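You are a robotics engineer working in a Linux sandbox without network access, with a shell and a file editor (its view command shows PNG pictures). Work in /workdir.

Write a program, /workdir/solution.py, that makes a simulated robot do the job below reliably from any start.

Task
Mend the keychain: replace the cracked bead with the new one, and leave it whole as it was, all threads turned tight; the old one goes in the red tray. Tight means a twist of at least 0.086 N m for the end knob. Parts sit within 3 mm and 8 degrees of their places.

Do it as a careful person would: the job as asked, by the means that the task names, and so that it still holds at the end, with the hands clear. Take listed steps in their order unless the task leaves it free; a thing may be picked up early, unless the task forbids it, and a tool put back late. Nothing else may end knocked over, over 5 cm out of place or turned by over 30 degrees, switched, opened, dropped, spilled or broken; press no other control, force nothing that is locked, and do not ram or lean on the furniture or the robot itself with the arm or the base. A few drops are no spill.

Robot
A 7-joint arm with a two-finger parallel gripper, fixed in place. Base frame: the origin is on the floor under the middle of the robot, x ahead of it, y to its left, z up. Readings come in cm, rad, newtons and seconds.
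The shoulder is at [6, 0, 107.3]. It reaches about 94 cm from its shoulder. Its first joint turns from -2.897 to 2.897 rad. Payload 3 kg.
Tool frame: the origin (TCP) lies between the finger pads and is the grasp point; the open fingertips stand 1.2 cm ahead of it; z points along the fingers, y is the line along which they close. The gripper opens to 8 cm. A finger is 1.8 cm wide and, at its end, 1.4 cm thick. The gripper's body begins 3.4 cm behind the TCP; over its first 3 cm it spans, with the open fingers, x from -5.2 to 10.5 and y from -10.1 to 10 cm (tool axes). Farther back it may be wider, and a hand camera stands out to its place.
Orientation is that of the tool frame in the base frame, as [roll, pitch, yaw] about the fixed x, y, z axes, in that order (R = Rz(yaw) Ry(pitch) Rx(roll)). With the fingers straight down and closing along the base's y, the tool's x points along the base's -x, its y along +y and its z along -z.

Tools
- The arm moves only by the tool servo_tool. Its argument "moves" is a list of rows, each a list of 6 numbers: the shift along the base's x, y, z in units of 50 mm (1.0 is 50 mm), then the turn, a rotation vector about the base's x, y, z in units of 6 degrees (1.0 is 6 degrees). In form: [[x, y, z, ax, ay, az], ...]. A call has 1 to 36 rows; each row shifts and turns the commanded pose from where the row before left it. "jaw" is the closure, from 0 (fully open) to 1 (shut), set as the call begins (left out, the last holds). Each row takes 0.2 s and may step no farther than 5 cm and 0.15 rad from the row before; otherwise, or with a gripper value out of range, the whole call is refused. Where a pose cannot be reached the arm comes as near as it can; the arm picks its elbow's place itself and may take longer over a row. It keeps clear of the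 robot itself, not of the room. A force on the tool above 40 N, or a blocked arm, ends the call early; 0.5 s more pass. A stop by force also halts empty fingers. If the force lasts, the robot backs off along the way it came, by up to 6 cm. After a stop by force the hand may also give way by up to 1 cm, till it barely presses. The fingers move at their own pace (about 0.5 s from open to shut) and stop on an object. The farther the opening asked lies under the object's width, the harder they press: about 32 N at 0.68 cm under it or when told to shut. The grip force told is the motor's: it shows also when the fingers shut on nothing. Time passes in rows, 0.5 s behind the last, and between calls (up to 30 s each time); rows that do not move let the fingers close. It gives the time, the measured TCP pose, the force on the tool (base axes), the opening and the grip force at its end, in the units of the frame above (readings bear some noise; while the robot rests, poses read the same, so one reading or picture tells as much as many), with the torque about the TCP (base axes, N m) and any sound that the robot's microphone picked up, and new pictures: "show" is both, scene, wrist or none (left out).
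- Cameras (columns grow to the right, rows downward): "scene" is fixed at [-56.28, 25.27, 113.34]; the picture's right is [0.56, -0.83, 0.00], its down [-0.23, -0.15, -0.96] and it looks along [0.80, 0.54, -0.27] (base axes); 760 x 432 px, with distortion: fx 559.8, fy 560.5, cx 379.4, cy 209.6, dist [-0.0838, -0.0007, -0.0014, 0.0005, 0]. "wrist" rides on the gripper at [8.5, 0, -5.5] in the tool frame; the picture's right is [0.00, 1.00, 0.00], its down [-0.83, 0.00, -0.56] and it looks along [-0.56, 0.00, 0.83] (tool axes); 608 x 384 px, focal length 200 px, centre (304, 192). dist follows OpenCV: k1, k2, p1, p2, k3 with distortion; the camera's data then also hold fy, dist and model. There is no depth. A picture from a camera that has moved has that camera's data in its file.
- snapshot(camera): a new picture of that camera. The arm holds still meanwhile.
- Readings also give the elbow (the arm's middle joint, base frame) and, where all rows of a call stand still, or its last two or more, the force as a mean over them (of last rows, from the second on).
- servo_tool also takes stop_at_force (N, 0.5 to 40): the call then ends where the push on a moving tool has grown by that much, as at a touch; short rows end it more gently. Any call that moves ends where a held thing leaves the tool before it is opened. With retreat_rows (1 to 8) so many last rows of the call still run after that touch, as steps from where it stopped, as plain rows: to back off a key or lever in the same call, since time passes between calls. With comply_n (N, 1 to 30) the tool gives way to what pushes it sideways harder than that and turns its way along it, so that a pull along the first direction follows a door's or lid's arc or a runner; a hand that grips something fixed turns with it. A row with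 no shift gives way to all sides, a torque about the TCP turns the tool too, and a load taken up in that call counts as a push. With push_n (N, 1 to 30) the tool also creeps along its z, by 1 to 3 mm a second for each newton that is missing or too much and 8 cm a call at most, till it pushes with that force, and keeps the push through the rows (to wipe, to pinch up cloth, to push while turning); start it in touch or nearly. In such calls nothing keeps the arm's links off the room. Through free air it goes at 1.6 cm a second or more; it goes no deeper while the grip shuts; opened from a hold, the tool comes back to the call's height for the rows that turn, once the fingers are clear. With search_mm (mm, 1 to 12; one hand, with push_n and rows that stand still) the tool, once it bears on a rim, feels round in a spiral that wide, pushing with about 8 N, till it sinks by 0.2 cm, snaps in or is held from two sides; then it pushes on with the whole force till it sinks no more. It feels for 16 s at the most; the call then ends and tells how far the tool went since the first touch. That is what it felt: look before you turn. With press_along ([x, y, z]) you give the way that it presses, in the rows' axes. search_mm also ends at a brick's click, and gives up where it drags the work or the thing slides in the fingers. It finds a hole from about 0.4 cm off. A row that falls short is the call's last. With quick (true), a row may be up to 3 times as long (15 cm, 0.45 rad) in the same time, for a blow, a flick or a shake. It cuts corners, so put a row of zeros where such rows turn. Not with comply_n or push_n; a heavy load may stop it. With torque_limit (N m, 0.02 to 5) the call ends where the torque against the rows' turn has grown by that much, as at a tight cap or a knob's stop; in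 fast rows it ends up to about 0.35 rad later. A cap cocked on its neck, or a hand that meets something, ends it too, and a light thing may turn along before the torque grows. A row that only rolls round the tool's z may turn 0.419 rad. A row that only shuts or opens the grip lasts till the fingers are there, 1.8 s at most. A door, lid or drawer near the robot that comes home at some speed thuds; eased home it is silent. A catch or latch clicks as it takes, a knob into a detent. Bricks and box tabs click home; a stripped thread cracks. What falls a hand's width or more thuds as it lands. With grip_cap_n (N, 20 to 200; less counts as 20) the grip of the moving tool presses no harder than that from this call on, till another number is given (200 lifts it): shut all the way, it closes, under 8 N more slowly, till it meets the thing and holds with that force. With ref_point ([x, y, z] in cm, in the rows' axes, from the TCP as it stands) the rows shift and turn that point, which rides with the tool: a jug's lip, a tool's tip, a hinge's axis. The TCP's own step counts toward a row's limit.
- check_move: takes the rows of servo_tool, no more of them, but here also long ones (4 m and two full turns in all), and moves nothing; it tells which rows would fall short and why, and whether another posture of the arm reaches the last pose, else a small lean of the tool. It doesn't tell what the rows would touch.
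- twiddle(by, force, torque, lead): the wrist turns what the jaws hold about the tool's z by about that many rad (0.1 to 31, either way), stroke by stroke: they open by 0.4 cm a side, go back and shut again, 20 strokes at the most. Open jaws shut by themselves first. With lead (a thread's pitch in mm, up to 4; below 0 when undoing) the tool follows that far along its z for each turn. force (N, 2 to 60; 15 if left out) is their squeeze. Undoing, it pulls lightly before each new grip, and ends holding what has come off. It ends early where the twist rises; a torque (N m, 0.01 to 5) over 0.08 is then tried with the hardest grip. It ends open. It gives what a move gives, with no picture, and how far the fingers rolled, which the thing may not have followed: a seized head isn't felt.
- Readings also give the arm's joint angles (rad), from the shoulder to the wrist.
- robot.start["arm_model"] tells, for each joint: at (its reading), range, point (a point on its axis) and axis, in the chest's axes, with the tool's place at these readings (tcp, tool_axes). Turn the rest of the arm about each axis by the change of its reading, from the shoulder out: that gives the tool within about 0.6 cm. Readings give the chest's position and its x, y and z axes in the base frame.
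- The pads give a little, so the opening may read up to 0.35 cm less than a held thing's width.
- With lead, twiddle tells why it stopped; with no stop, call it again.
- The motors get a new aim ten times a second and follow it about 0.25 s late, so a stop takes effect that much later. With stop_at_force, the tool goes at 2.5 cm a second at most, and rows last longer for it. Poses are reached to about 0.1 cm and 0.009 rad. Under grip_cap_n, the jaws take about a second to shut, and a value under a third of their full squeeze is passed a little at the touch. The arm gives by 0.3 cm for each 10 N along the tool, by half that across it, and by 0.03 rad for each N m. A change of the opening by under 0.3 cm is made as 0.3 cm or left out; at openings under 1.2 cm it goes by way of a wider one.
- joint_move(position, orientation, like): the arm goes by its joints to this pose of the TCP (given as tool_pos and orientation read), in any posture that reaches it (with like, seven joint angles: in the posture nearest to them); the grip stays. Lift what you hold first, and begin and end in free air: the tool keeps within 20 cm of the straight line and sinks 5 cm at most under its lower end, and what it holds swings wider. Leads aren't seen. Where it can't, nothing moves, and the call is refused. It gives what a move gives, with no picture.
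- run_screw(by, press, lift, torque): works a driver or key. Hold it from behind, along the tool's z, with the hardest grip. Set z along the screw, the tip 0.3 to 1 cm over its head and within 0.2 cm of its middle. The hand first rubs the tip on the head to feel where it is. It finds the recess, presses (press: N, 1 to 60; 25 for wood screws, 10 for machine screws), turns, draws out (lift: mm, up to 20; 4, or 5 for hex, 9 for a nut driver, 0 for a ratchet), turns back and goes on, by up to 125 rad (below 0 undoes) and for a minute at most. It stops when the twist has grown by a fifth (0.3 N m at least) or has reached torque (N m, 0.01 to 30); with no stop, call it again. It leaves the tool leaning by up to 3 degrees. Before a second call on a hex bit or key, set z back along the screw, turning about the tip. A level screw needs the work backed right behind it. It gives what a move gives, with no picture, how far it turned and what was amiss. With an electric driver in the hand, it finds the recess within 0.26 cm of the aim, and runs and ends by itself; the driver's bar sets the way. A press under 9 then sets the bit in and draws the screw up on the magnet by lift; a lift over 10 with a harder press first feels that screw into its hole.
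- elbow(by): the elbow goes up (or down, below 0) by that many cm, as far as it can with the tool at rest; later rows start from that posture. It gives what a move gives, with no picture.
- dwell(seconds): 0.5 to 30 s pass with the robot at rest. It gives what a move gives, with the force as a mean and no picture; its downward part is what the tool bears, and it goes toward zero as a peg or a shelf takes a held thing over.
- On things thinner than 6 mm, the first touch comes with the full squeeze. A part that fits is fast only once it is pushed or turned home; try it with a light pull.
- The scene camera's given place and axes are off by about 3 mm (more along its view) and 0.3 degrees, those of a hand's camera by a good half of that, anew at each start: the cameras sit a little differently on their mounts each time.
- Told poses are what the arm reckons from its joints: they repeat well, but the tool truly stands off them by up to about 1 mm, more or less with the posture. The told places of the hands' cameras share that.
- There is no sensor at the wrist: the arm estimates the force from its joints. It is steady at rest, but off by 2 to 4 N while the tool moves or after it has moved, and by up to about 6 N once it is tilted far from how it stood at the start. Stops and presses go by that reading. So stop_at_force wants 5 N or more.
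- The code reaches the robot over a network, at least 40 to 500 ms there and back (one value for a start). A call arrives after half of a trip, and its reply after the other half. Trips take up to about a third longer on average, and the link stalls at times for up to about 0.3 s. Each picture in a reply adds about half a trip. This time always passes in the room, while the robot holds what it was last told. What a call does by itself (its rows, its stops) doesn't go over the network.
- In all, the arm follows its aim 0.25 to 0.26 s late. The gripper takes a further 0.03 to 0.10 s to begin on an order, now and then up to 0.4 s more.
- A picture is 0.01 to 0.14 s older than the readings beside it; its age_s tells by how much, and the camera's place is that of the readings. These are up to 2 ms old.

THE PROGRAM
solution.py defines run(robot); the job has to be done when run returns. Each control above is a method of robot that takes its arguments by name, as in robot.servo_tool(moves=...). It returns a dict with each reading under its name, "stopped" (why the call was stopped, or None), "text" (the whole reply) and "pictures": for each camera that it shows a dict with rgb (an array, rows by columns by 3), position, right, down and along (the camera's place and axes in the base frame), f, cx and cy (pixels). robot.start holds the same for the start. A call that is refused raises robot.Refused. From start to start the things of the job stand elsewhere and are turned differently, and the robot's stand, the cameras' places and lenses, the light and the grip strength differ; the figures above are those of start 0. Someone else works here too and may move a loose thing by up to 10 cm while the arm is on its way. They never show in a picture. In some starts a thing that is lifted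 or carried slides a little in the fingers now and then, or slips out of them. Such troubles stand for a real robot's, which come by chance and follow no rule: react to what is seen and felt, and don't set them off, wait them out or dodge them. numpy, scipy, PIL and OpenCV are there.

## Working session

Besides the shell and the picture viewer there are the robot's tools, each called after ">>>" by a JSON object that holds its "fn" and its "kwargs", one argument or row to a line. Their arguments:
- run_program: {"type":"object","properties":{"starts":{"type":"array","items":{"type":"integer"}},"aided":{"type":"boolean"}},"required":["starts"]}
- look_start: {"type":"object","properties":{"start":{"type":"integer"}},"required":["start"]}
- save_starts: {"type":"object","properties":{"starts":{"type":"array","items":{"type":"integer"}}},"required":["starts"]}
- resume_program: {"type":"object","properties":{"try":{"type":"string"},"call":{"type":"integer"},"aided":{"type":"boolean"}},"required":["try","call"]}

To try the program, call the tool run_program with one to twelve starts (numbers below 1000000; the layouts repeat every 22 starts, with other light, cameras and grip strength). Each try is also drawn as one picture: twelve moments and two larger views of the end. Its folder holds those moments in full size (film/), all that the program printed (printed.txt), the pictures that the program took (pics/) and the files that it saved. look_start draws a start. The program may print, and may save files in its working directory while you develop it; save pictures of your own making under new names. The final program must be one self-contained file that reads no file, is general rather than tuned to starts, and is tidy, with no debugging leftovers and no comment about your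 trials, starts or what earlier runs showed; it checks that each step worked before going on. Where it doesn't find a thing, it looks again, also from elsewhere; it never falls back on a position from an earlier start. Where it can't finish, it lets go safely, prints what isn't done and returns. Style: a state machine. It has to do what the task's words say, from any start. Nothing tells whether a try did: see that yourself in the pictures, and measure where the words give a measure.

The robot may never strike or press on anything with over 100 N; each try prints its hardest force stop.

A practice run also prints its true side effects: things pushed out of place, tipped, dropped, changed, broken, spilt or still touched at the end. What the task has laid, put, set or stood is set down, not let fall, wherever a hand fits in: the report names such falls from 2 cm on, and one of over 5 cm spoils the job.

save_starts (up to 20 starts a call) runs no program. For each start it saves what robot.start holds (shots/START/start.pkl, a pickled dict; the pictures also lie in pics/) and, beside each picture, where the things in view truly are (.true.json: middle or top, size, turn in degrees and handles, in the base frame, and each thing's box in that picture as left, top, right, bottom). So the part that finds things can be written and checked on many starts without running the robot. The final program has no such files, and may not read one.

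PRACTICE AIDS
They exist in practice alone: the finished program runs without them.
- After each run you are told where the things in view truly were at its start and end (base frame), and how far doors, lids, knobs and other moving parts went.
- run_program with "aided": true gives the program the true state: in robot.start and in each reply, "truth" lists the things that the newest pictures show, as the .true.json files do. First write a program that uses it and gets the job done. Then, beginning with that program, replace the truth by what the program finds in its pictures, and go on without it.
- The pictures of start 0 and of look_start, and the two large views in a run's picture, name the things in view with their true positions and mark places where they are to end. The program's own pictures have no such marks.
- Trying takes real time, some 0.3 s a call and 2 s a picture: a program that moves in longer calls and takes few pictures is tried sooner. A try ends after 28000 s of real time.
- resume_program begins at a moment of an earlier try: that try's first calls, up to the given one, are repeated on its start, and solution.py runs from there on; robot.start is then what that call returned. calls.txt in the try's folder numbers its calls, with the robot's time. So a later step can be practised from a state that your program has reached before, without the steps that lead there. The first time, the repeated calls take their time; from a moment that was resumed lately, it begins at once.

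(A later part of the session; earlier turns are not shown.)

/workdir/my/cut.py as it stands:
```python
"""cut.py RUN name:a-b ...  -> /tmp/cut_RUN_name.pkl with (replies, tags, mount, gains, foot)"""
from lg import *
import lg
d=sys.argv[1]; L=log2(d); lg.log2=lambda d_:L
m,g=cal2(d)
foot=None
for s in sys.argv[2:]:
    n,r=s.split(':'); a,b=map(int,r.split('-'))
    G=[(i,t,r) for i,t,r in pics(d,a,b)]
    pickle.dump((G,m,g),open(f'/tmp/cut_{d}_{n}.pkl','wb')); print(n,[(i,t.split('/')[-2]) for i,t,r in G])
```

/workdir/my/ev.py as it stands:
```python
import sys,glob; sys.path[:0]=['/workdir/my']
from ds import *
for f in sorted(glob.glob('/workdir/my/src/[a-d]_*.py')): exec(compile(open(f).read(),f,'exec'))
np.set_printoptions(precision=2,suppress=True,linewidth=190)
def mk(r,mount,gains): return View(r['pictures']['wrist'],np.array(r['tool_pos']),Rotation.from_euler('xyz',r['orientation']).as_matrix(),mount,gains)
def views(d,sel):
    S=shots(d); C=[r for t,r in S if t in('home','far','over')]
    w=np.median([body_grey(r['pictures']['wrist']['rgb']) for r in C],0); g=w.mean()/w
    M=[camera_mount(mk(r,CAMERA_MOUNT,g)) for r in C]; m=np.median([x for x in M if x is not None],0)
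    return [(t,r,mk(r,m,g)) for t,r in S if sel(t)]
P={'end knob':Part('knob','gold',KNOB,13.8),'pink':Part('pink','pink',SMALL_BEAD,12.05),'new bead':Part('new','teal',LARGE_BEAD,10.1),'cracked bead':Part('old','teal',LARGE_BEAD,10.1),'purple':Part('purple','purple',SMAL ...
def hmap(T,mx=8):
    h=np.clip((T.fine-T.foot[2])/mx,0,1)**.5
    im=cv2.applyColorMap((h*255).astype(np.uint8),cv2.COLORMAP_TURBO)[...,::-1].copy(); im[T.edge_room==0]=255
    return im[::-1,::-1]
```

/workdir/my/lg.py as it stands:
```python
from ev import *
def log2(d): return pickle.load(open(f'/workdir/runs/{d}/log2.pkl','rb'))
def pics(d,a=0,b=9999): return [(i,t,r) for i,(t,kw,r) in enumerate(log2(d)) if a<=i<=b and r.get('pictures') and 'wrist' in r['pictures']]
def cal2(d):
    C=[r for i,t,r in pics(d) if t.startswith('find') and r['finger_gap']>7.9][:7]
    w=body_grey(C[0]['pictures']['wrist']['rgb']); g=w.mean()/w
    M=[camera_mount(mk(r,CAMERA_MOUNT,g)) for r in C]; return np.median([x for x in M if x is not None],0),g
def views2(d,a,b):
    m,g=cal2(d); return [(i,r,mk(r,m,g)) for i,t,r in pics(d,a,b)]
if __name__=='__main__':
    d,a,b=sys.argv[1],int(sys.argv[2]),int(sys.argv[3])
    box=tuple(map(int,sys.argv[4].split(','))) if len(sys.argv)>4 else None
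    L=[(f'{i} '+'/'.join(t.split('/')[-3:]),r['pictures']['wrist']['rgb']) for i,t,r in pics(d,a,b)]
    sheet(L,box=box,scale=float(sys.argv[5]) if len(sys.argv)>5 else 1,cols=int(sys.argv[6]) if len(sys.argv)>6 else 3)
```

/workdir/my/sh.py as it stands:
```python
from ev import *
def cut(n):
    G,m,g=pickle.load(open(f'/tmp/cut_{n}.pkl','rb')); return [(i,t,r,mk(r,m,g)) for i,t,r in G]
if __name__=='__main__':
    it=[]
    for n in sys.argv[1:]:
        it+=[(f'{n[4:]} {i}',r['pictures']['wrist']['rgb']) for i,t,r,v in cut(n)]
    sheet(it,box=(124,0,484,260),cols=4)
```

>>> {"fn": "run_program", "kwargs": {
  "starts": [35,1,2,12,18,21],
  "aided": true
}}

```text
start 35: the program ran to its end; ended at 1051 s after 517 calls; force stops 0; side effects: none; picture: runs/028_start35/film.png
truly, at the start (base frame, cm): small bead middle [52.0, 56.2, 79.5], turned -45.0 degrees; small bead middle [52.0, 56.2, 81.2], turned -45.0 degrees; spacer bead middle [52.0, 56.2, 82.5], turned -45.0 degrees; new bead middle [34.5, 58.7, 75.7], turned -73.0 degrees; small bead middle [52.0, 56.2, 86.0], turned -45.0 degrees; end knob middle [52.0, 56.2, 87.8], turned -45.0 degrees; cracked bead middle [52.0, 56.2, 84.1], turned -45.0 degrees; red tray top [64.7, 42.1, 74.4], turned -45.0 degrees
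truly, at the end (base frame, cm): small bead middle [51.9, 56.3, 79.5], turned -49.0 degrees; small bead middle [51.9, 56.3, 81.2], turned -49.0 degrees; spacer bead middle [51.9, 56.3, 82.5], turned -49.0 degrees; new bead middle [51.9, 56.3, 84.1], turned -96.0 degrees; small bead middle [51.9, 56.3, 86.0], turned 46.0 degrees; end knob middle [51.9, 56.2, 87.8], turned -69.0 degrees; cracked bead middle [65.5, 42.1, 75.5], turned -40.0 degrees; red tray top [64.7, 42.1, 74.4], turned -45.0 degrees; keychain bar middle [51.9, 56.2, 81.3], turned -48.0 degrees; large bead middle [39.8, 60.4, 75.7], turned -74.0 degrees; scrap tray middle [64.7, 42.1, 74.9], turned -45.0 degrees; bead peg board middle [34.8, 67.3, 74.7], turned -73.0 degrees
6 troubles; The keychain is mended.

start 1: the program ran to its end; ended at 1937 s after 963 calls; force stops 0; side effects: none; picture: runs/028_start1/film.png
truly, at the start (base frame, cm): small bead middle [2.0, 66.5, 79.5], turned 0.0 degrees; small bead middle [2.0, 66.5, 81.2], turned 0.0 degrees; spacer bead middle [2.0, 66.5, 82.5], turned 0.0 degrees; new bead middle [-11.9, 63.2, 75.7], turned 33.0 degrees; small bead middle [2.0, 66.5, 86.0], turned 0.0 degrees; end knob middle [2.0, 66.5, 87.8], turned 0.0 degrees; cracked bead middle [2.0, 66.5, 84.1], turned 0.0 degrees; red tray top [21.0, 65.5, 74.4], turned 0.0 degrees; keychain bar middle [2.0, 66.5, 81.3], turned 0.0 degrees; bead peg board middle [-20.1, 61.1, 74.7], turned 33.0 degrees; large bead middle [-14.8, 67.8, 75.7], turned 33.0 degrees
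truly, at the end (base frame, cm): small bead middle [2.0, 66.4, 79.5], turned 0.0 degrees; small bead middle [2.0, 66.4, 81.2], turned 0.0 degrees; spacer bead middle [2.0, 66.4, 82.5], turned 0.0 degrees; new bead middle [2.0, 66.4, 84.1], turned 133.0 degrees; small bead middle [6.4, 79.7, 74.9], turned 147.0 degrees; end knob middle [-7.5, 74.1, 74.9], turned -128.0 degrees; cracked bead middle [21.0, 65.7, 75.5], turned 4.0 degrees; red tray top [21.0, 65.5, 74.4], turned 0.0 degrees; keychain bar middle [2.0, 66.4, 81.3], turned 0.0 degrees; large bead middle [-14.8, 67.8, 75.7], turned 33.0 degrees; scrap tray middle [21.0, 65.5, 74.9], turned 0.0 degrees; bead peg board middle [-20.1, 61.1, 74.7], turned 33.0 degrees
32 troubles; Not done: thread the pink bead; start the end knob on its thread; tighten the en

start 2: the program ran to its end; ended at 442 s after 320 calls; force stops 0; side effects: wj bead end on the floor; picture: runs/028_start2/film.png
truly, at the start (base frame, cm): small bead middle [2.0, 66.5, 79.5], turned 0.0 degrees; small bead middle [2.0, 66.5, 81.2], turned 0.0 degrees; spacer bead middle [2.0, 66.5, 82.5], turned 0.0 degrees; new bead middle [-8.7, 62.5, 75.7], turned 13.0 degrees; small bead middle [2.0, 66.5, 86.0], turned 0.0 degrees; end knob middle [2.0, 66.5, 87.8], turned 0.0 degrees; cracked bead middle [2.0, 66.5, 84.1], turned 0.0 degrees; red tray top [21.0, 65.5, 74.4], turned 0.0 degrees; bead peg board middle [-17.2, 63.2, 74.7], turned 13.0 degrees; large bead middle [-9.9, 67.7, 75.7], turned 13.0 degrees; keychain bar middle [2.0, 66.5, 81.3], turned 0.0 degrees
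truly, at the end (base frame, cm): small bead middle [2.0, 66.5, 79.5], turned 3.0 degrees; small bead middle [2.0, 66.5, 81.2], turned 3.0 degrees; spacer bead middle [2.0, 66.5, 82.5], turned 3.0 degrees; new bead middle [-8.7, 62.5, 75.7], turned 13.0 degrees; small bead middle [2.0, 66.5, 86.0], turned 3.0 degrees; cracked bead middle [2.0, 66.5, 84.1], turned 3.0 degrees; red tray top [21.0, 65.5, 74.4], turned 0.0 degrees; keychain bar middle [2.0, 66.5, 81.3], turned 3.0 degrees; large bead middle [-9.9, 67.7, 75.7], turned 13.0 degrees; scrap tray middle [21.0, 65.5, 74.9], turned 0.0 degrees; bead peg board middle [-17.2, 63.2, 74.7], turned 13.0 degrees; leaflet middle [6.0, 87.1, 87.3], turned -11.0 degrees
33 troubles; Not done: put the end knob aside; put the pink bead aside; put the cracked bead

start 12: the program ran to its end; ended at 1151 s after 577 calls; force stops 0; side effects: none; picture: runs/028_start12/film.png
truly, at the start (base frame, cm): small bead middle [7.0, 66.5, 79.5], turned 0.0 degrees; small bead middle [7.0, 66.5, 81.2], turned 0.0 degrees; spacer bead middle [7.0, 66.5, 82.5], turned 0.0 degrees; new bead middle [-10.6, 59.5, 75.7], turned -27.0 degrees; small bead middle [7.0, 66.5, 86.0], turned 0.0 degrees; end knob middle [7.0, 66.5, 87.8], turned 0.0 degrees; cracked bead middle [7.0, 66.5, 84.1], turned 0.0 degrees; red tray top [26.0, 65.5, 74.4], turned 0.0 degrees
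truly, at the end (base frame, cm): small bead middle [7.1, 66.5, 79.5], turned -3.0 degrees; small bead middle [7.1, 66.5, 81.2], turned -3.0 degrees; spacer bead middle [7.1, 66.5, 82.5], turned -3.0 degrees; new bead middle [7.1, 66.5, 84.1], turned 130.0 degrees; small bead middle [7.0, 66.5, 86.0], turned 34.0 degrees; end knob middle [7.1, 66.5, 87.8], turned 26.0 degrees; cracked bead middle [25.0, 65.3, 75.5], turned -9.0 degrees; red tray top [26.0, 65.5, 74.4], turned 0.0 degrees; keychain bar middle [7.1, 66.5, 81.3], turned -4.0 degrees; large bead middle [-8.1, 64.3, 75.7], turned -27.0 degrees; scrap tray middle [26.0, 65.5, 74.9], turned 0.0 degrees; bead peg board middle [-16.5, 65.6, 74.7], turned -27.0 degrees
6 troubles; The keychain is mended.

start 18: the program ran to its end; ended at 889 s after 498 calls; force stops 0; side effects: none; picture: runs/028_start18/film.png
truly, at the start (base frame, cm): small bead middle [41.4, 45.6, 79.5], turned -45.0 degrees; small bead middle [41.4, 45.6, 81.2], turned -45.0 degrees; spacer bead middle [41.4, 45.6, 82.5], turned -45.0 degrees; new bead middle [25.7, 50.8, 75.7], turned -58.0 degrees; small bead middle [41.4, 45.6, 86.0], turned -45.0 degrees; end knob middle [41.4, 45.6, 87.8], turned -45.0 degrees; cracked bead middle [41.4, 45.6, 84.1], turned -45.0 degrees; red tray top [54.1, 31.5, 74.4], turned -45.0 degrees; keychain bar middle [41.4, 45.6, 81.3], turned -45.0 degrees; large bead middle [30.3, 53.7, 75.7], turned -58.0 degrees; bead peg board middle [23.7, 59.1, 74.7], turned -58.0 degrees; scrap tray middle [54.1, 31.5, 74.9], turned -45.0 degrees
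truly, at the end (base frame, cm): small bead middle [41.3, 45.7, 79.5], turned -42.0 degrees; small bead middle [41.3, 45.7, 81.2], turned -42.0 degrees; spacer bead middle [41.3, 45.7, 82.5], turned -42.0 degrees; new bead middle [25.7, 50.8, 75.7], turned -58.0 degrees; small bead middle [41.3, 45.6, 86.0], turned -40.0 degrees; end knob middle [45.6, 27.3, 74.9], turned 80.0 degrees; cracked bead middle [41.3, 45.7, 84.1], turned -43.0 degrees; red tray top [54.1, 31.5, 74.4], turned -45.0 degrees; keychain bar middle [41.3, 45.7, 81.3], turned -42.0 degrees; large bead middle [30.3, 53.7, 75.7], turned -58.0 degrees; scrap tray middle [54.1, 31.5, 74.9], turned -45.0 degrees; bead peg board middle [23.7, 59.1, 74.7], turned -58.0 degrees; leaflet middle [55.6, 61.6, 87.3], turned -34.0 degrees
33 troubles; Not done: put the pink bead aside; put the cracked bead in the red tray; thread

start 21: the program ran to its end; ended at 2297 s after 1173 calls; force stops 0; side effects: wj bead end on the floor; picture: runs/028_start21/film.png
truly, at the start (base frame, cm): small bead middle [12.0, 76.5, 79.5], turned 0.0 degrees; small bead middle [12.0, 76.5, 81.2], turned 0.0 degrees; spacer bead middle [12.0, 76.5, 82.5], turned 0.0 degrees; new bead middle [-2.3, 71.1, 75.7], turned 27.0 degrees; small bead middle [12.0, 76.5, 86.0], turned 0.0 degrees; end knob middle [12.0, 76.5, 87.8], turned 0.0 degrees; cracked bead middle [12.0, 76.5, 84.1], turned 0.0 degrees; red tray top [31.0, 75.5, 74.4], turned 0.0 degrees
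truly, at the end (base frame, cm): small bead middle [12.0, 76.5, 79.5], turned 3.0 degrees; small bead middle [12.0, 76.5, 81.2], turned 3.0 degrees; spacer bead middle [12.0, 76.5, 82.5], turned 3.0 degrees; new bead middle [-2.3, 71.1, 75.7], turned 27.0 degrees; small bead middle [12.0, 76.5, 86.0], turned 3.0 degrees; cracked bead middle [12.0, 76.5, 84.1], turned 3.0 degrees; red tray top [31.0, 75.5, 74.4], turned 0.0 degrees; keychain bar middle [12.0, 76.5, 81.3], turned 3.0 degrees; large bead middle [-4.7, 75.9, 75.7], turned 27.0 degrees; bead peg board middle [-10.7, 69.9, 74.7], turned 27.0 degrees; scrap tray middle [31.0, 75.5, 74.9], turned 0.0 degrees
30 troubles; Not done: put the end knob aside; put the pink bead aside; put the cracked bead
```

```bash
cd /workdir; for s in 2 18 21; do echo == $s; grep -v "pull\|seen_on\|let_go\|injected\|bar_tip" runs/028_start$s/notes.txt | cut -c1-170 | sed -n 3,22p; done
```

```text
== 2
[47 74] survey ()
[60 94] find => UNSCREW
[138 206] unscrew => PARK_KNOB
[138 206] free_spot [11.48 59.03 73.93] turn 1.60 pitch -0.00 from bar 12.0
[139 208]   ! park_knob/park/set_aside/travel stopped in row 6: the held thing left the tool; the commanded pose is  [] 
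[139 208] >> Trying to put the end knob aside: stopped in row 6: the held thing left the tool; the commanded pose is now the measured one
[151 228] examine end knob at [ 5.18 64.08 91.05] no
[160 243] survey (False,)
[177 276] survey (True,)
[177 276] examine end knob at [ 45.47 102.14  75.53] no
[177 276] >> Trying to put the end knob aside: the end knob is nowhere to be seen
[188 296] examine end knob at [ 5.18 64.08 91.05] no
[197 314] survey (False,)
[203 328] >> Trying to put the end knob aside: the arm fell short of its aim
[207 334] >> Trying to put the end knob aside: the arm fell short of its aim
[211 338] >> Trying to put the end knob aside: the arm fell short of its aim
[215 341] >> Trying to put the end knob aside: the arm fell short of its aim
[219 345] >> Trying to put the end knob aside: the arm fell short of its aim
[223 349]   ! park_knob/park/locate/examine/travel stopped in row 2: the arm was blocked (arm near the robot's body); the [] 
[223 349] >> Trying to put the end knob aside: stopped in row 2: the arm was blocked (arm near the robot's body); the commanded pose is now the measured one
== 18
[109 177] unscrew => PARK_KNOB
[109 177] free_spot [42.16 33.57 73.92] turn 1.60 pitch 0.00 from bar 12.0
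[110 178] INJECT fall end knob [ 0.17 -1.78 17.35]
[123 204] examine end knob at [41.63 40.08 90.46] -> [42.6  40.27 75.92] tilt 90 | err [ 0.   -0.03 -0.08] tilt 90 yaw 35.0
[123 204] best_grasp [ 0.17 -0.27  0.6 ] turn 1.31 pitch -0.48 gap 3.3 room 1.6
[129 218] take end knob [0.03 0.   0.71] [-0.89  0.02  0.46] gap 1.95
[130 221] free_spot [42.16 33.57 73.92] turn 1.30 pitch -0.48 from bar 12.0
[131 222] INJECT fall end knob [ 1.49 -5.6   9.53]
[152 268] examine end knob at [42.5  37.45 79.28] -> [42.89 39.93 75.91] tilt 90 | err [-0.01  0.03 -0.09] tilt 90 yaw 35.0
[152 268] best_grasp [ 0.1  -0.12  0.37] turn 1.45 pitch -0.40 gap 3.3 room 1.2
[158 281] take end knob [ 0.05 -0.    0.49] [-0.92 -0.04  0.39] gap 1.94
[159 283] free_spot [42.16 33.57 73.92] turn 1.30 pitch -0.48 from bar 12.0
[163 290] check_hold [ 0.06 -0.    0.5 ] err [-0.07  0.01 -0.14] tilt 85 yaw 35.0
[178 321] examine end knob at [42.15 33.55 75.01] -> [42.11 33.55 74.96] tilt 90 | err [ 0.01 -0.05 -0.04] tilt 90 yaw 31.0
[178 321] best_grasp [-0.12  0.16  0.47] turn -1.70 pitch -0.40 gap 3.3 room 1.9
[183 330] take end knob [0.05 0.   0.53] [ 0.92  0.04 -0.39] gap 1.96
[184 332] free_spot [44.27 28.13 73.92] turn -1.40 pitch 0.76 from bar 17.7
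[187 336] INJECT fall end knob [  2.92 -17.45   6.03]
[208 378] examine end knob at [44.19 28.15 77.69] -> [41.7  30.9  74.93] tilt 90 | err [-0.    0.   -0.07] tilt 90 yaw 42.0
[208 378] best_grasp [ 0.31 -0.35  0.53] turn -1.54 pitch 0.72 gap 3.3 room 9.7
== 21
[109 169] unscrew => PARK_KNOB
[109 169] free_spot [21.42 68.77 74.  ] turn 1.90 pitch -0.01 from bar 12.2
[110 172] INJECT fall end knob [ 4.22 -3.6  16.84]
[123 194] examine end knob at [17.89 71.45 86.57] no
[132 212] survey (False,)
[149 246] survey (True,)
[149 246] >> Trying to put the end knob aside: the end knob is nowhere to be seen
[160 269] examine end knob at [17.89 71.45 86.57] no
[169 287] survey (False,)
[186 319] survey (True,)
[186 319] >> Trying to put the end knob aside: the end knob is nowhere to be seen
[197 343] examine end knob at [17.89 71.45 86.57] no
[206 361] survey (False,)
[223 394] survey (True,)
[223 394] >> Trying to put the end knob aside: the end knob is nowhere to be seen
[234 417] examine end knob at [17.89 71.45 86.57] no
[243 435] survey (False,)
[251 451]   ! park_knob/park/locate/survey/views_from_above/move stopped in row 2: the arm was blocked (arm near the robot's body); the [] 
[251 451] >> Trying to put the end knob aside: stopped in row 2: the arm was blocked (arm near the robot's body); the commanded pose is now the measured one
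[263 477] examine end knob at [17.89 71.45 86.57] no
```

```bash
cd /workdir; for s in 35 1 12; do echo == $s; grep  "INJECT\|examine\|  !\|>>" runs/028_start$s/notes.txt | grep -v "injected\|the commanded pose is now"| cut -c1-150 | sed -n 1,32p; done
```

```text
== 35
[111 167] INJECT fall end knob [-3.36  6.78 12.3 ]
[124 189] examine end knob at [48.07 64.17 86.15] -> [48.71 62.93 74.86] tilt 0 | err [ 0.11 -0.07 -0.04] tilt 0 yaw -179.0
[139 214] INJECT fall pink bead [-2.61  4.19 17.42]
[160 253] examine pink bead at [48.18 62.53 86.41] -> [49.47 60.59 75.87] tilt 0 | err [ 0.17 -0.11  0.07] tilt 0 yaw -73.0
[191 310] examine cracked bead at [65.57 41.99 75.69] -> [65.58 42.06 75.45] tilt 0 | err [ 0.08 -0.04 -0.05] tilt 0 yaw -40.0
[208 343] examine new bead at [34.79 58.69 74.94] -> [34.63 58.58 75.74] tilt 0 | err [ 0.13 -0.12  0.04] tilt 0 yaw -73.0
[215 358] INJECT fall new bead [-13.6    2.1   12.34]
[244 411] examine new bead at [42.34 57.59 85.91] -> [38.19 58.28 75.68] tilt 0 | err [ 0.09 -0.12 -0.02] tilt 0 yaw -79.0
[280 478] examine pink bead at [49.47 60.59 75.87] -> [49.44 60.6  75.86] tilt 0 | err [ 0.14 -0.1   0.06] tilt 0 yaw -73.0
[289 500] INJECT fall pink bead [-4.08  6.12  6.01]
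[318 554] examine pink bead at [45.83 65.67 79.26] -> [44.43 57.44 74.91] tilt 0 | err [ 0.13 -0.16  0.11] tilt 0 yaw -52.0
[356 628] examine end knob at [48.71 62.93 74.86] -> [48.72 62.91 74.88] tilt 0 | err [ 0.12 -0.09 -0.02] tilt 0 yaw -179.0
[365 642] INJECT fall end knob [-3.45  6.77 11.35]
[394 693] examine end knob at [46.87 65.07 81.29] -> [48.71 62.86 74.88] tilt 0 | err [ 0.11 -0.14 -0.02] tilt 0 yaw -176.0
[401 710] INJECT fall end knob [-5.07  8.73  5.79]
[430 766] examine end knob at [45.47 66.81 79.47] -> [41.51 68.52 74.86] tilt 0 | err [ 0.11 -0.08 -0.04] tilt 0 yaw -162.0
[454 812] examine end knob at [46.77 67.   74.95] -> [46.87 66.94 74.85] tilt 0 | err [ 0.17 -0.16 -0.05] tilt 0 yaw 153.0
[490 999]   ! tighten the twist at the wrist rose to the torque asked for [] 9.076
[492 1012]   ! tighten the twist at the wrist rose to the torque asked for [] 0.035
[517 1051] >> The keychain is mended.
== 1
[174 310] examine cracked bead at [21.   65.71 75.73] -> [20.91 65.68 75.5 ] tilt 0 | err [-0.09 -0.02  0.  ] tilt 0 yaw 4.0
[191 346] examine new bead at [-11.87  63.17  76.12] -> [-11.9   63.2   75.72] tilt 0 | err [0.   0.   0.02] tilt 0 yaw 33.0
[198 365] INJECT fall new bead [-10.29  -2.79  12.28]
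[227 425] examine new bead at [-5.53 64.58 89.16] -> [-12.41  72.26  75.16] tilt 90 | err [-0.11 -0.04 -0.04] tilt 90 yaw 146.0
[236 446] INJECT fall new bead [-21.38   6.82   3.35]
[257 487] examine new bead at [-19.37  73.36  77.01] -> [-17.81  73.49  75.17] tilt 90 | err [-0.11 -0.01 -0.03] tilt 90 yaw -96.0
[280 535] examine new bead at [-23.48  72.03  75.3 ] -> [-22.51  73.59  75.28] tilt 58 | err [-0.01 -0.01 -0.02] tilt 120 yaw -32.0
[303 587] examine new bead at [-27.46  69.81  75.01] -> [-27.29  69.8   75.11] tilt 0 | err [-0.09 -0.    0.01] tilt 180 yaw 155.0
[339 663] examine pink bead at [11.5  74.17 74.9 ] -> [11.48 74.19 74.88] tilt 0 | err [-0.02 -0.01  0.08] tilt 0 yaw -16.0
[346 680] INJECT fall pink bead [ 5.11  4.05 15.91]
[381 746] examine pink bead at [ 6.15 79.79 74.92] -> [ 6.33 79.66 74.93] tilt 90 | err [-0.07 -0.04  0.03] tilt 90 yaw 147.0
[381 746] >> Trying to thread the pink bead: there is no room for the hand at the pink bead
[400 783] examine pink bead at [ 6.33 79.66 74.93] -> [ 6.33 79.64 74.93] tilt 90 | err [-0.07 -0.06  0.03] tilt 90 yaw 147.0
[400 783] >> Trying to thread the pink bead: there is no room for the hand at the pink bead
[419 820] examine pink bead at [ 6.33 79.64 74.93] -> [ 6.32 79.65 74.92] tilt 90 | err [-0.08 -0.05  0.02] tilt 90 yaw 147.0
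[419 820] >> Trying to thread the pink bead: there is no room for the hand at the pink bead
[438 858] examine pink bead at [ 6.32 79.65 74.92] -> [ 6.32 79.65 74.94] tilt 90 | err [-0.08 -0.05  0.04] tilt 90 yaw 147.0
[443 869] >> Trying to thread the pink bead: the fingers met something beside the pink bead
[462 909] examine pink bead at [ 6.32 79.65 74.94] -> [ 6.35 79.63 74.92] tilt 90 | err [-0.05 -0.07  0.02] tilt 90 yaw 147.0
[462 909] >> Trying to thread the pink bead: there is no room for the hand at the pink bead
[481 946] examine pink bead at [ 6.35 79.63 74.92] -> [ 6.32 79.65 74.95] tilt 90 | err [-0.08 -0.05  0.05] tilt 90 yaw 147.0
[486 958] >> Trying to thread the pink bead: the fingers met something beside the pink bead
[505 997] examine pink bead at [ 6.32 79.65 74.95] -> [ 6.32 79.64 74.95] tilt 90 | err [-0.08 -0.06  0.05] tilt 90 yaw 147.0
[510 1008] >> Trying to thread the pink bead: the fingers met something beside the pink bead
[529 1048] examine pink bead at [ 6.32 79.64 74.95] -> [ 6.34 79.66 74.94] tilt 90 | err [-0.06 -0.04  0.04] tilt 90 yaw 147.0
[529 1048] >> Trying to thread the pink bead: there is no room for the hand at the pink bead
[548 1086] examine pink bead at [ 6.34 79.66 74.94] -> [ 6.31 79.65 74.93] tilt 90 | err [-0.09 -0.05  0.03] tilt 90 yaw 147.0
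[548 1086] >> Trying to thread the pink bead: there is no room for the hand at the pink bead
[567 1124] examine pink bead at [ 6.31 79.65 74.93] -> [ 6.32 79.64 74.95] tilt 90 | err [-0.08 -0.06  0.05] tilt 90 yaw 147.0
[572 1136] >> Trying to thread the pink bead: the fingers met something beside the pink bead
[591 1175] examine pink bead at [ 6.32 79.64 74.95] -> [ 6.32 79.65 74.94] tilt 90 | err [-0.08 -0.05  0.04] tilt 90 yaw 147.0
[591 1175] >> Trying to thread the pink bead: there is no room for the hand at the pink bead
== 12
[120 180] INJECT fall end knob [-6.91  6.51 10.9 ]
[141 221] examine end knob at [-1.51 74.39 84.56] -> [-0.06 72.95 74.91] tilt 0 | err [-0.06  0.05  0.01] tilt 0 yaw -114.0
[180 285] INJECT fall cracked bead [14.13 -0.4  10.95]
[193 308] examine cracked bead at [24.4  65.92 80.51] no
[210 346] examine cracked bead at [39.5  65.51 74.98] -> [39.79 65.49 75.29] tilt 58 | err [-0.01 -0.01 -0.01] tilt 60 yaw -29.0
[234 389] examine cracked bead at [26.07 65.71 75.5 ] -> [24.91 65.39 75.53] tilt 0 | err [-0.09  0.09  0.03] tilt 0 yaw -9.0
[251 423] examine new bead at [-10.59  59.77  74.98] -> [-10.62  59.49  75.75] tilt 0 | err [-0.02 -0.01  0.05] tilt 0 yaw -27.0
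[258 438] INJECT fall new bead [-5.28 -2.3  17.37]
[293 496] examine new bead at [ 1.48 64.58 75.58] -> [ 1.86 64.35 76.14] tilt 0 | err [-0.04 -0.05  0.04] tilt 0 yaw -37.0
[302 517] INJECT fall new bead [-6.66 -4.49  6.09]
[331 568] examine new bead at [-2.11 58.58 79.59] -> [-9.32 53.46 75.16] tilt 90 | err [-0.02 -0.04 -0.04] tilt 90 yaw -150.0
[354 615] examine new bead at [-2.1  58.67 75.27] -> [-1.85 57.79 75.17] tilt 0 | err [-0.05 -0.01  0.07] tilt 0 yaw 140.0
[390 682] examine pink bead at [16.07 74.41 74.88] -> [16.09 74.37 74.91] tilt 0 | err [-0.01 -0.03  0.11] tilt 0 yaw -84.0
[397 694] INJECT fall pink bead [ 6.54  5.63 12.27]
[426 745] examine pink bead at [11.55 70.4  90.95] -> [17.52 79.74 74.92] tilt 0 | err [0.02 0.04 0.12] tilt 0 yaw -78.0
[433 761] INJECT fall pink bead [ 6.51  7.83 10.7 ]
[454 798] examine pink bead at [11.46 71.82 88.3 ] -> [10.04 72.68 74.97] tilt 90 | err [ 0.04 -0.02  0.07] tilt 90 yaw -35.0
[479 855] examine pink bead at [-2.09 58.57 75.42] -> [-2.65 57.49 74.89] tilt 0 | err [ 0.05 -0.01  0.09] tilt 0 yaw 48.0
[515 919] examine end knob at [-0.06 72.95 74.91] -> [-0.05 72.95 74.92] tilt 0 | err [-0.05  0.05  0.02] tilt 0 yaw -114.0
[550 1101]   ! tighten the twist at the wrist rose to the torque asked for [] 8.587
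[552 1114]   ! tighten the twist at the wrist rose to the torque asked for [] 0.209
[577 1151] >> The keychain is mended.
```

```bash
cd /workdir; grep -v "pull\|seen_on\|let_go\|injected\|bar_tip" runs/028_start18/notes.txt | cut -c1-190 | sed -n 23,44p; cd my; python cut.py 028_start1 c:372-381 g:439-443; python sh.py 028_start1_c 028_start1_g
```

```text
[213 388] take end knob [-0.01  0.    0.71] [-0.75  0.06 -0.66] gap 1.92
[214 390] free_spot [45.85 26.91 73.92] turn -1.40 pitch -0.48 from bar 19.2
[218 396] check_hold [-0.02 -0.    0.71] err [-0.01 -0.07 -0.05] tilt 21 yaw 78.0
[233 424] examine end knob at [45.84 26.97 75.03] -> [45.55 27.3  74.92] tilt 0 | err [-0.05 -0.    0.02] tilt 0 yaw 80.0
[233 424] park_knob => PARK_PINK
[245 448] take pink bead [-0.   -0.    0.39] [ 0. -0. -1.] gap 1.91
[247 450] free_spot [42.16 33.57 73.92] turn 0.10 pitch 0.00 from bar 12.0
[248 451] INJECT fall pink bead [-0.03  0.08 17.4 ]
[261 476] examine pink bead at [41.52 42.23 90.94] no
[267 491] >> Trying to put the pink bead aside: the arm fell short of its aim
[277 513] >> Trying to put the pink bead aside: the arm fell short of its aim
[281 517] >> Trying to put the pink bead aside: the arm fell short of its aim
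[285 521] >> Trying to put the pink bead aside: the arm fell short of its aim
[289 527] >> Trying to put the pink bead aside: the arm fell short of its aim
[293 532] >> Trying to put the pink bead aside: the arm fell short of its aim
[304 550] examine pink bead at [41.52 42.23 90.94] no
[310 564] >> Trying to put the pink bead aside: the arm fell short of its aim
[320 586] >> Trying to put the pink bead aside: the arm fell short of its aim
[324 590] >> Trying to put the pink bead aside: the arm fell short of its aim
[328 594] >> Trying to put the pink bead aside: the arm fell short of its aim
[339 612] examine pink bead at [41.52 42.23 90.94] no
[345 626] >> Trying to put the pink bead aside: the arm fell short of its aim
c [(373, 'views_from_above'), (375, 'examine'), (377, 'examine'), (379, 'examine'), (381, 'examine')]
g [(442, 'pick_up')]
```

View /workdir/my/z.png

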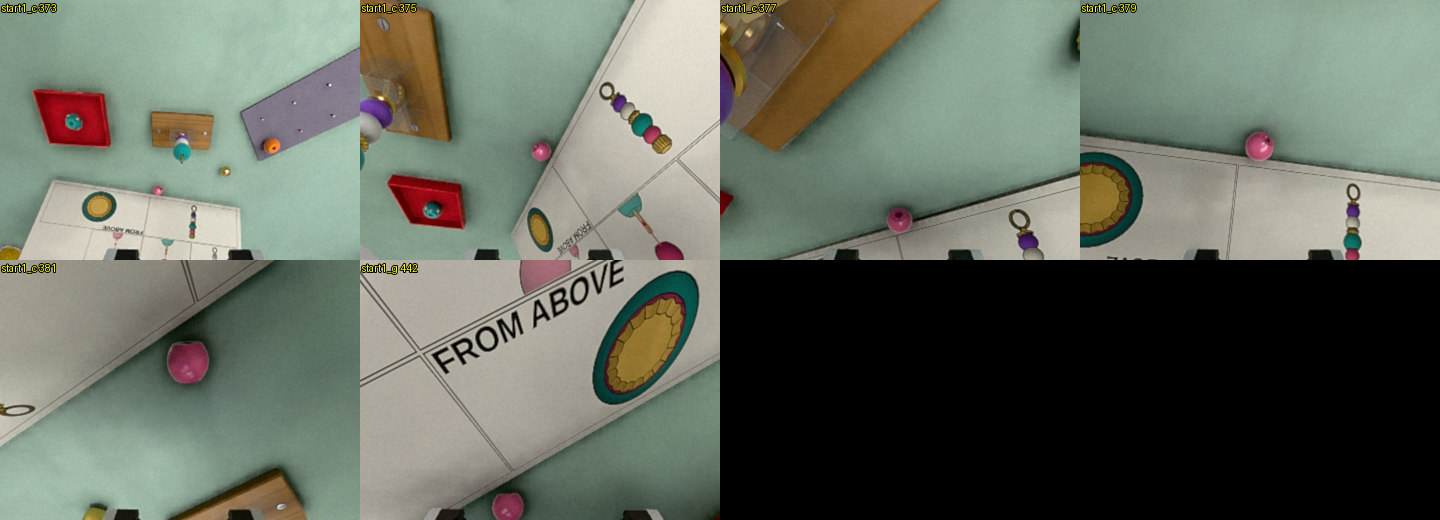

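```bash
cd /workdir/my && wc -l src/*.py && cat build.sh && cat src/c_arm.py
```

```text
  383 src/a_vision.py
  215 src/b_terrain.py
  133 src/c_arm.py
  675 src/d_job.py
 1406 total
#!/bin/bash
# build.sh [final | dev [injection file]]
cd /workdir/my
if [ "$1" = final ]; then cat src/[a-d]_*.py > ../solution.py; else cat src/[a-d]_*.py dev.py $2 > ../solution.py; fi
python -m py_compile ../solution.py && wc -l ../solution.py; rm -rf ../__pycache__


# ---------------------------------------------------------------------------------------------
# The arm
# ---------------------------------------------------------------------------------------------

FAST, CARRY, GENTLE, CREEP = 2.5, 1.5, 1.0, 0.15 # cm a row
GRIP_FORCE, TOUCH_FORCE = 24, 6                  # N
LOOKOUT_RADIUS, LOOKOUT_HEIGHT, FRONT = 48.0, 112.0, 1.2


def around_shoulder(angle, radius, z):
    return Pose(at_height(SHOULDER + radius * direction(angle), z), angle)


def row(shift, turn):
    return [*(shift / 5).tolist(), *(np.degrees(turn) / 6).tolist()]


class Arm:
    """Moves in terms of poses, and keeps track of the pose that the robot was last told."""

    def __init__(self, robot):
        self.robot = robot
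        self.gains, self.mount = np.ones(3), CAMERA_MOUNT
        self.note(robot.start)

    def note(self, reply):
        self.reply, self.gap = reply, reply["finger_gap"]
        self.position = np.array(reply["tool_pos"], float)
        self.rotation = Rotation.from_euler("xyz", reply["orientation"]).as_matrix()
        self.aim = self.position, self.rotation

    @property
    def pose(self):
        heading = np.arctan2(-self.rotation[0, 1], self.rotation[1, 1])
        wound = azimuth(self.position) - self.reply["joint angles"][6]
        heading += 2 * np.pi * round((wound - heading) / (2 * np.pi))
        return Pose(self.position, heading, np.arctan2(self.rotation[2, 0], -self.rotation[2, 2]))

    def servo(self, rows, **options):
        """Run rows. True if a touch that was asked for ended them; any other stop is trouble."""
        self.note(self.robot.servo_tool(moves=rows, **options))
        stop = self.reply["stopped"]
        if stop and not ("stop_at_force" in options and "force" in stop):
            raise Trouble(stop)
        return bool(stop)

    def follow(self, poses, step=FAST, **options):
        """Go through poses; True if a touch ended the move."""
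        (position, rotation), rows = self.aim, []
        for pose in poses:
            shift = pose.position - position
            turn = Rotation.from_matrix(pose.rotation @ rotation.T).as_rotvec()
            count = 1 + int(max(np.linalg.norm(shift) / step, np.linalg.norm(turn) / 0.14))
            rows += [row(shift / count, turn / count)] * count
            position, rotation = pose.position, pose.rotation
        for first in range(0, len(rows), 36):
            if self.servo(rows[first:first + 36], **options):
                return True
        if np.linalg.norm(self.position - position) > 0.8:
            raise Trouble("the arm fell short of its aim")
        # The readings are trusted a little, so that the aim cannot drift away from the robot's own.
        drift = Rotation.from_matrix(self.rotation @ rotation.T).as_rotvec()
        self.aim = (position + 0.25 * (self.position - position),
                    Rotation.from_rotvec(0.25 * drift).as_matrix() @ rotation)
        return False

    def move(self, goal, step=FAST, **options):
        start = self.pose
        count = 1 + int(abs(goal.heading - start.heading) / 1.5)
        return self.follow([start.toward(goal, k / count) for k in range(1, count + 1)], step, **options)

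    def feel(self, goal, step=CREEP):
        """Move down slowly until the hand touches something; True if it did."""
        return (self.move(goal, step, stop_at_force=TOUCH_FORCE)
                or self.position[2] > goal.position[2] + 0.18)

    def roll(self, angle):
        """Turn about the tool's own axis; above 0 is the way that tightens."""
        count = 1 + int(abs(angle) / 0.38)
        self.servo([row(np.zeros(3), self.rotation[:, 2] * angle / count)] * count)

    def stand(self, **options):
        aim = self.aim
        self.servo([[0] * 6], **options)
        self.aim = aim

    def open(self, gap):
        gripped = self.reply["grip_force"] > 5
        self.stand(jaw=1 - gap / 8)
        if gripped:              # on letting go, the robot aims at where it stands
            self.aim = self.position, self.rotation

    def grip(self, force=GRIP_FORCE):
        self.stand(jaw=1, grip_cap_n=force)

    def picture(self):
        self.stand(show="wrist")
        return self.reply["pictures"]["wrist"]

    def look(self):
        return View(self.picture(), self.position, self.rotation, self.mount, self.gains)

    def calibrate(self, views):
        """Take the camera's place on the hand from views with fully open fingers."""
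        mounts = [mount for mount in map(camera_mount, views) if mount is not None]
        if mounts:
            self.mount = np.median(mounts, axis=0)
        for view in views:
            view.eye = view.tool + view.rotation @ self.mount

    def balance_white(self):
        grey = body_grey(self.picture()["rgb"])
        self.gains = grey.mean() / grey

    def come_to_front(self):
        """Bring the hand high up in front, by way of the side if the arm is hooked round the mast."""
        self.move(self.pose.at(at_height(self.position, max(self.position[2], LOOKOUT_HEIGHT - 4))))
        front = around_shoulder(FRONT, LOOKOUT_RADIUS, LOOKOUT_HEIGHT)
        straight = row(front.position - self.position, (front.heading - self.pose.heading) * UP)
        if "would fall short" in self.robot.check_move(moves=[straight]):
            start, side = azimuth(self.position), 3.1
            self.move(self.pose.at(around_shoulder(start, 56, 110).position))
            way = [(angle, 53, 110) for angle in np.linspace(start, side, 5)[1:]] + [(side, 30, 121)]
            way += [(angle, 10, 121) for angle in np.linspace(side, FRONT, 4)] + [(FRONT, 30, 121)]
            for place in way:
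                self.move(around_shoulder(*place))
        self.move(front)
        if abs(self.reply["joint angles"][2]) > 0.15:          # the elbow hangs to one side
            angles = Rotation.from_matrix(front.rotation).as_euler("xyz")
            self.note(self.robot.joint_move(position=front.position.tolist(), orientation=angles.tolist(),
                                            like=[FRONT, -0.1, 0, 2, 0, 1, 0]))
```

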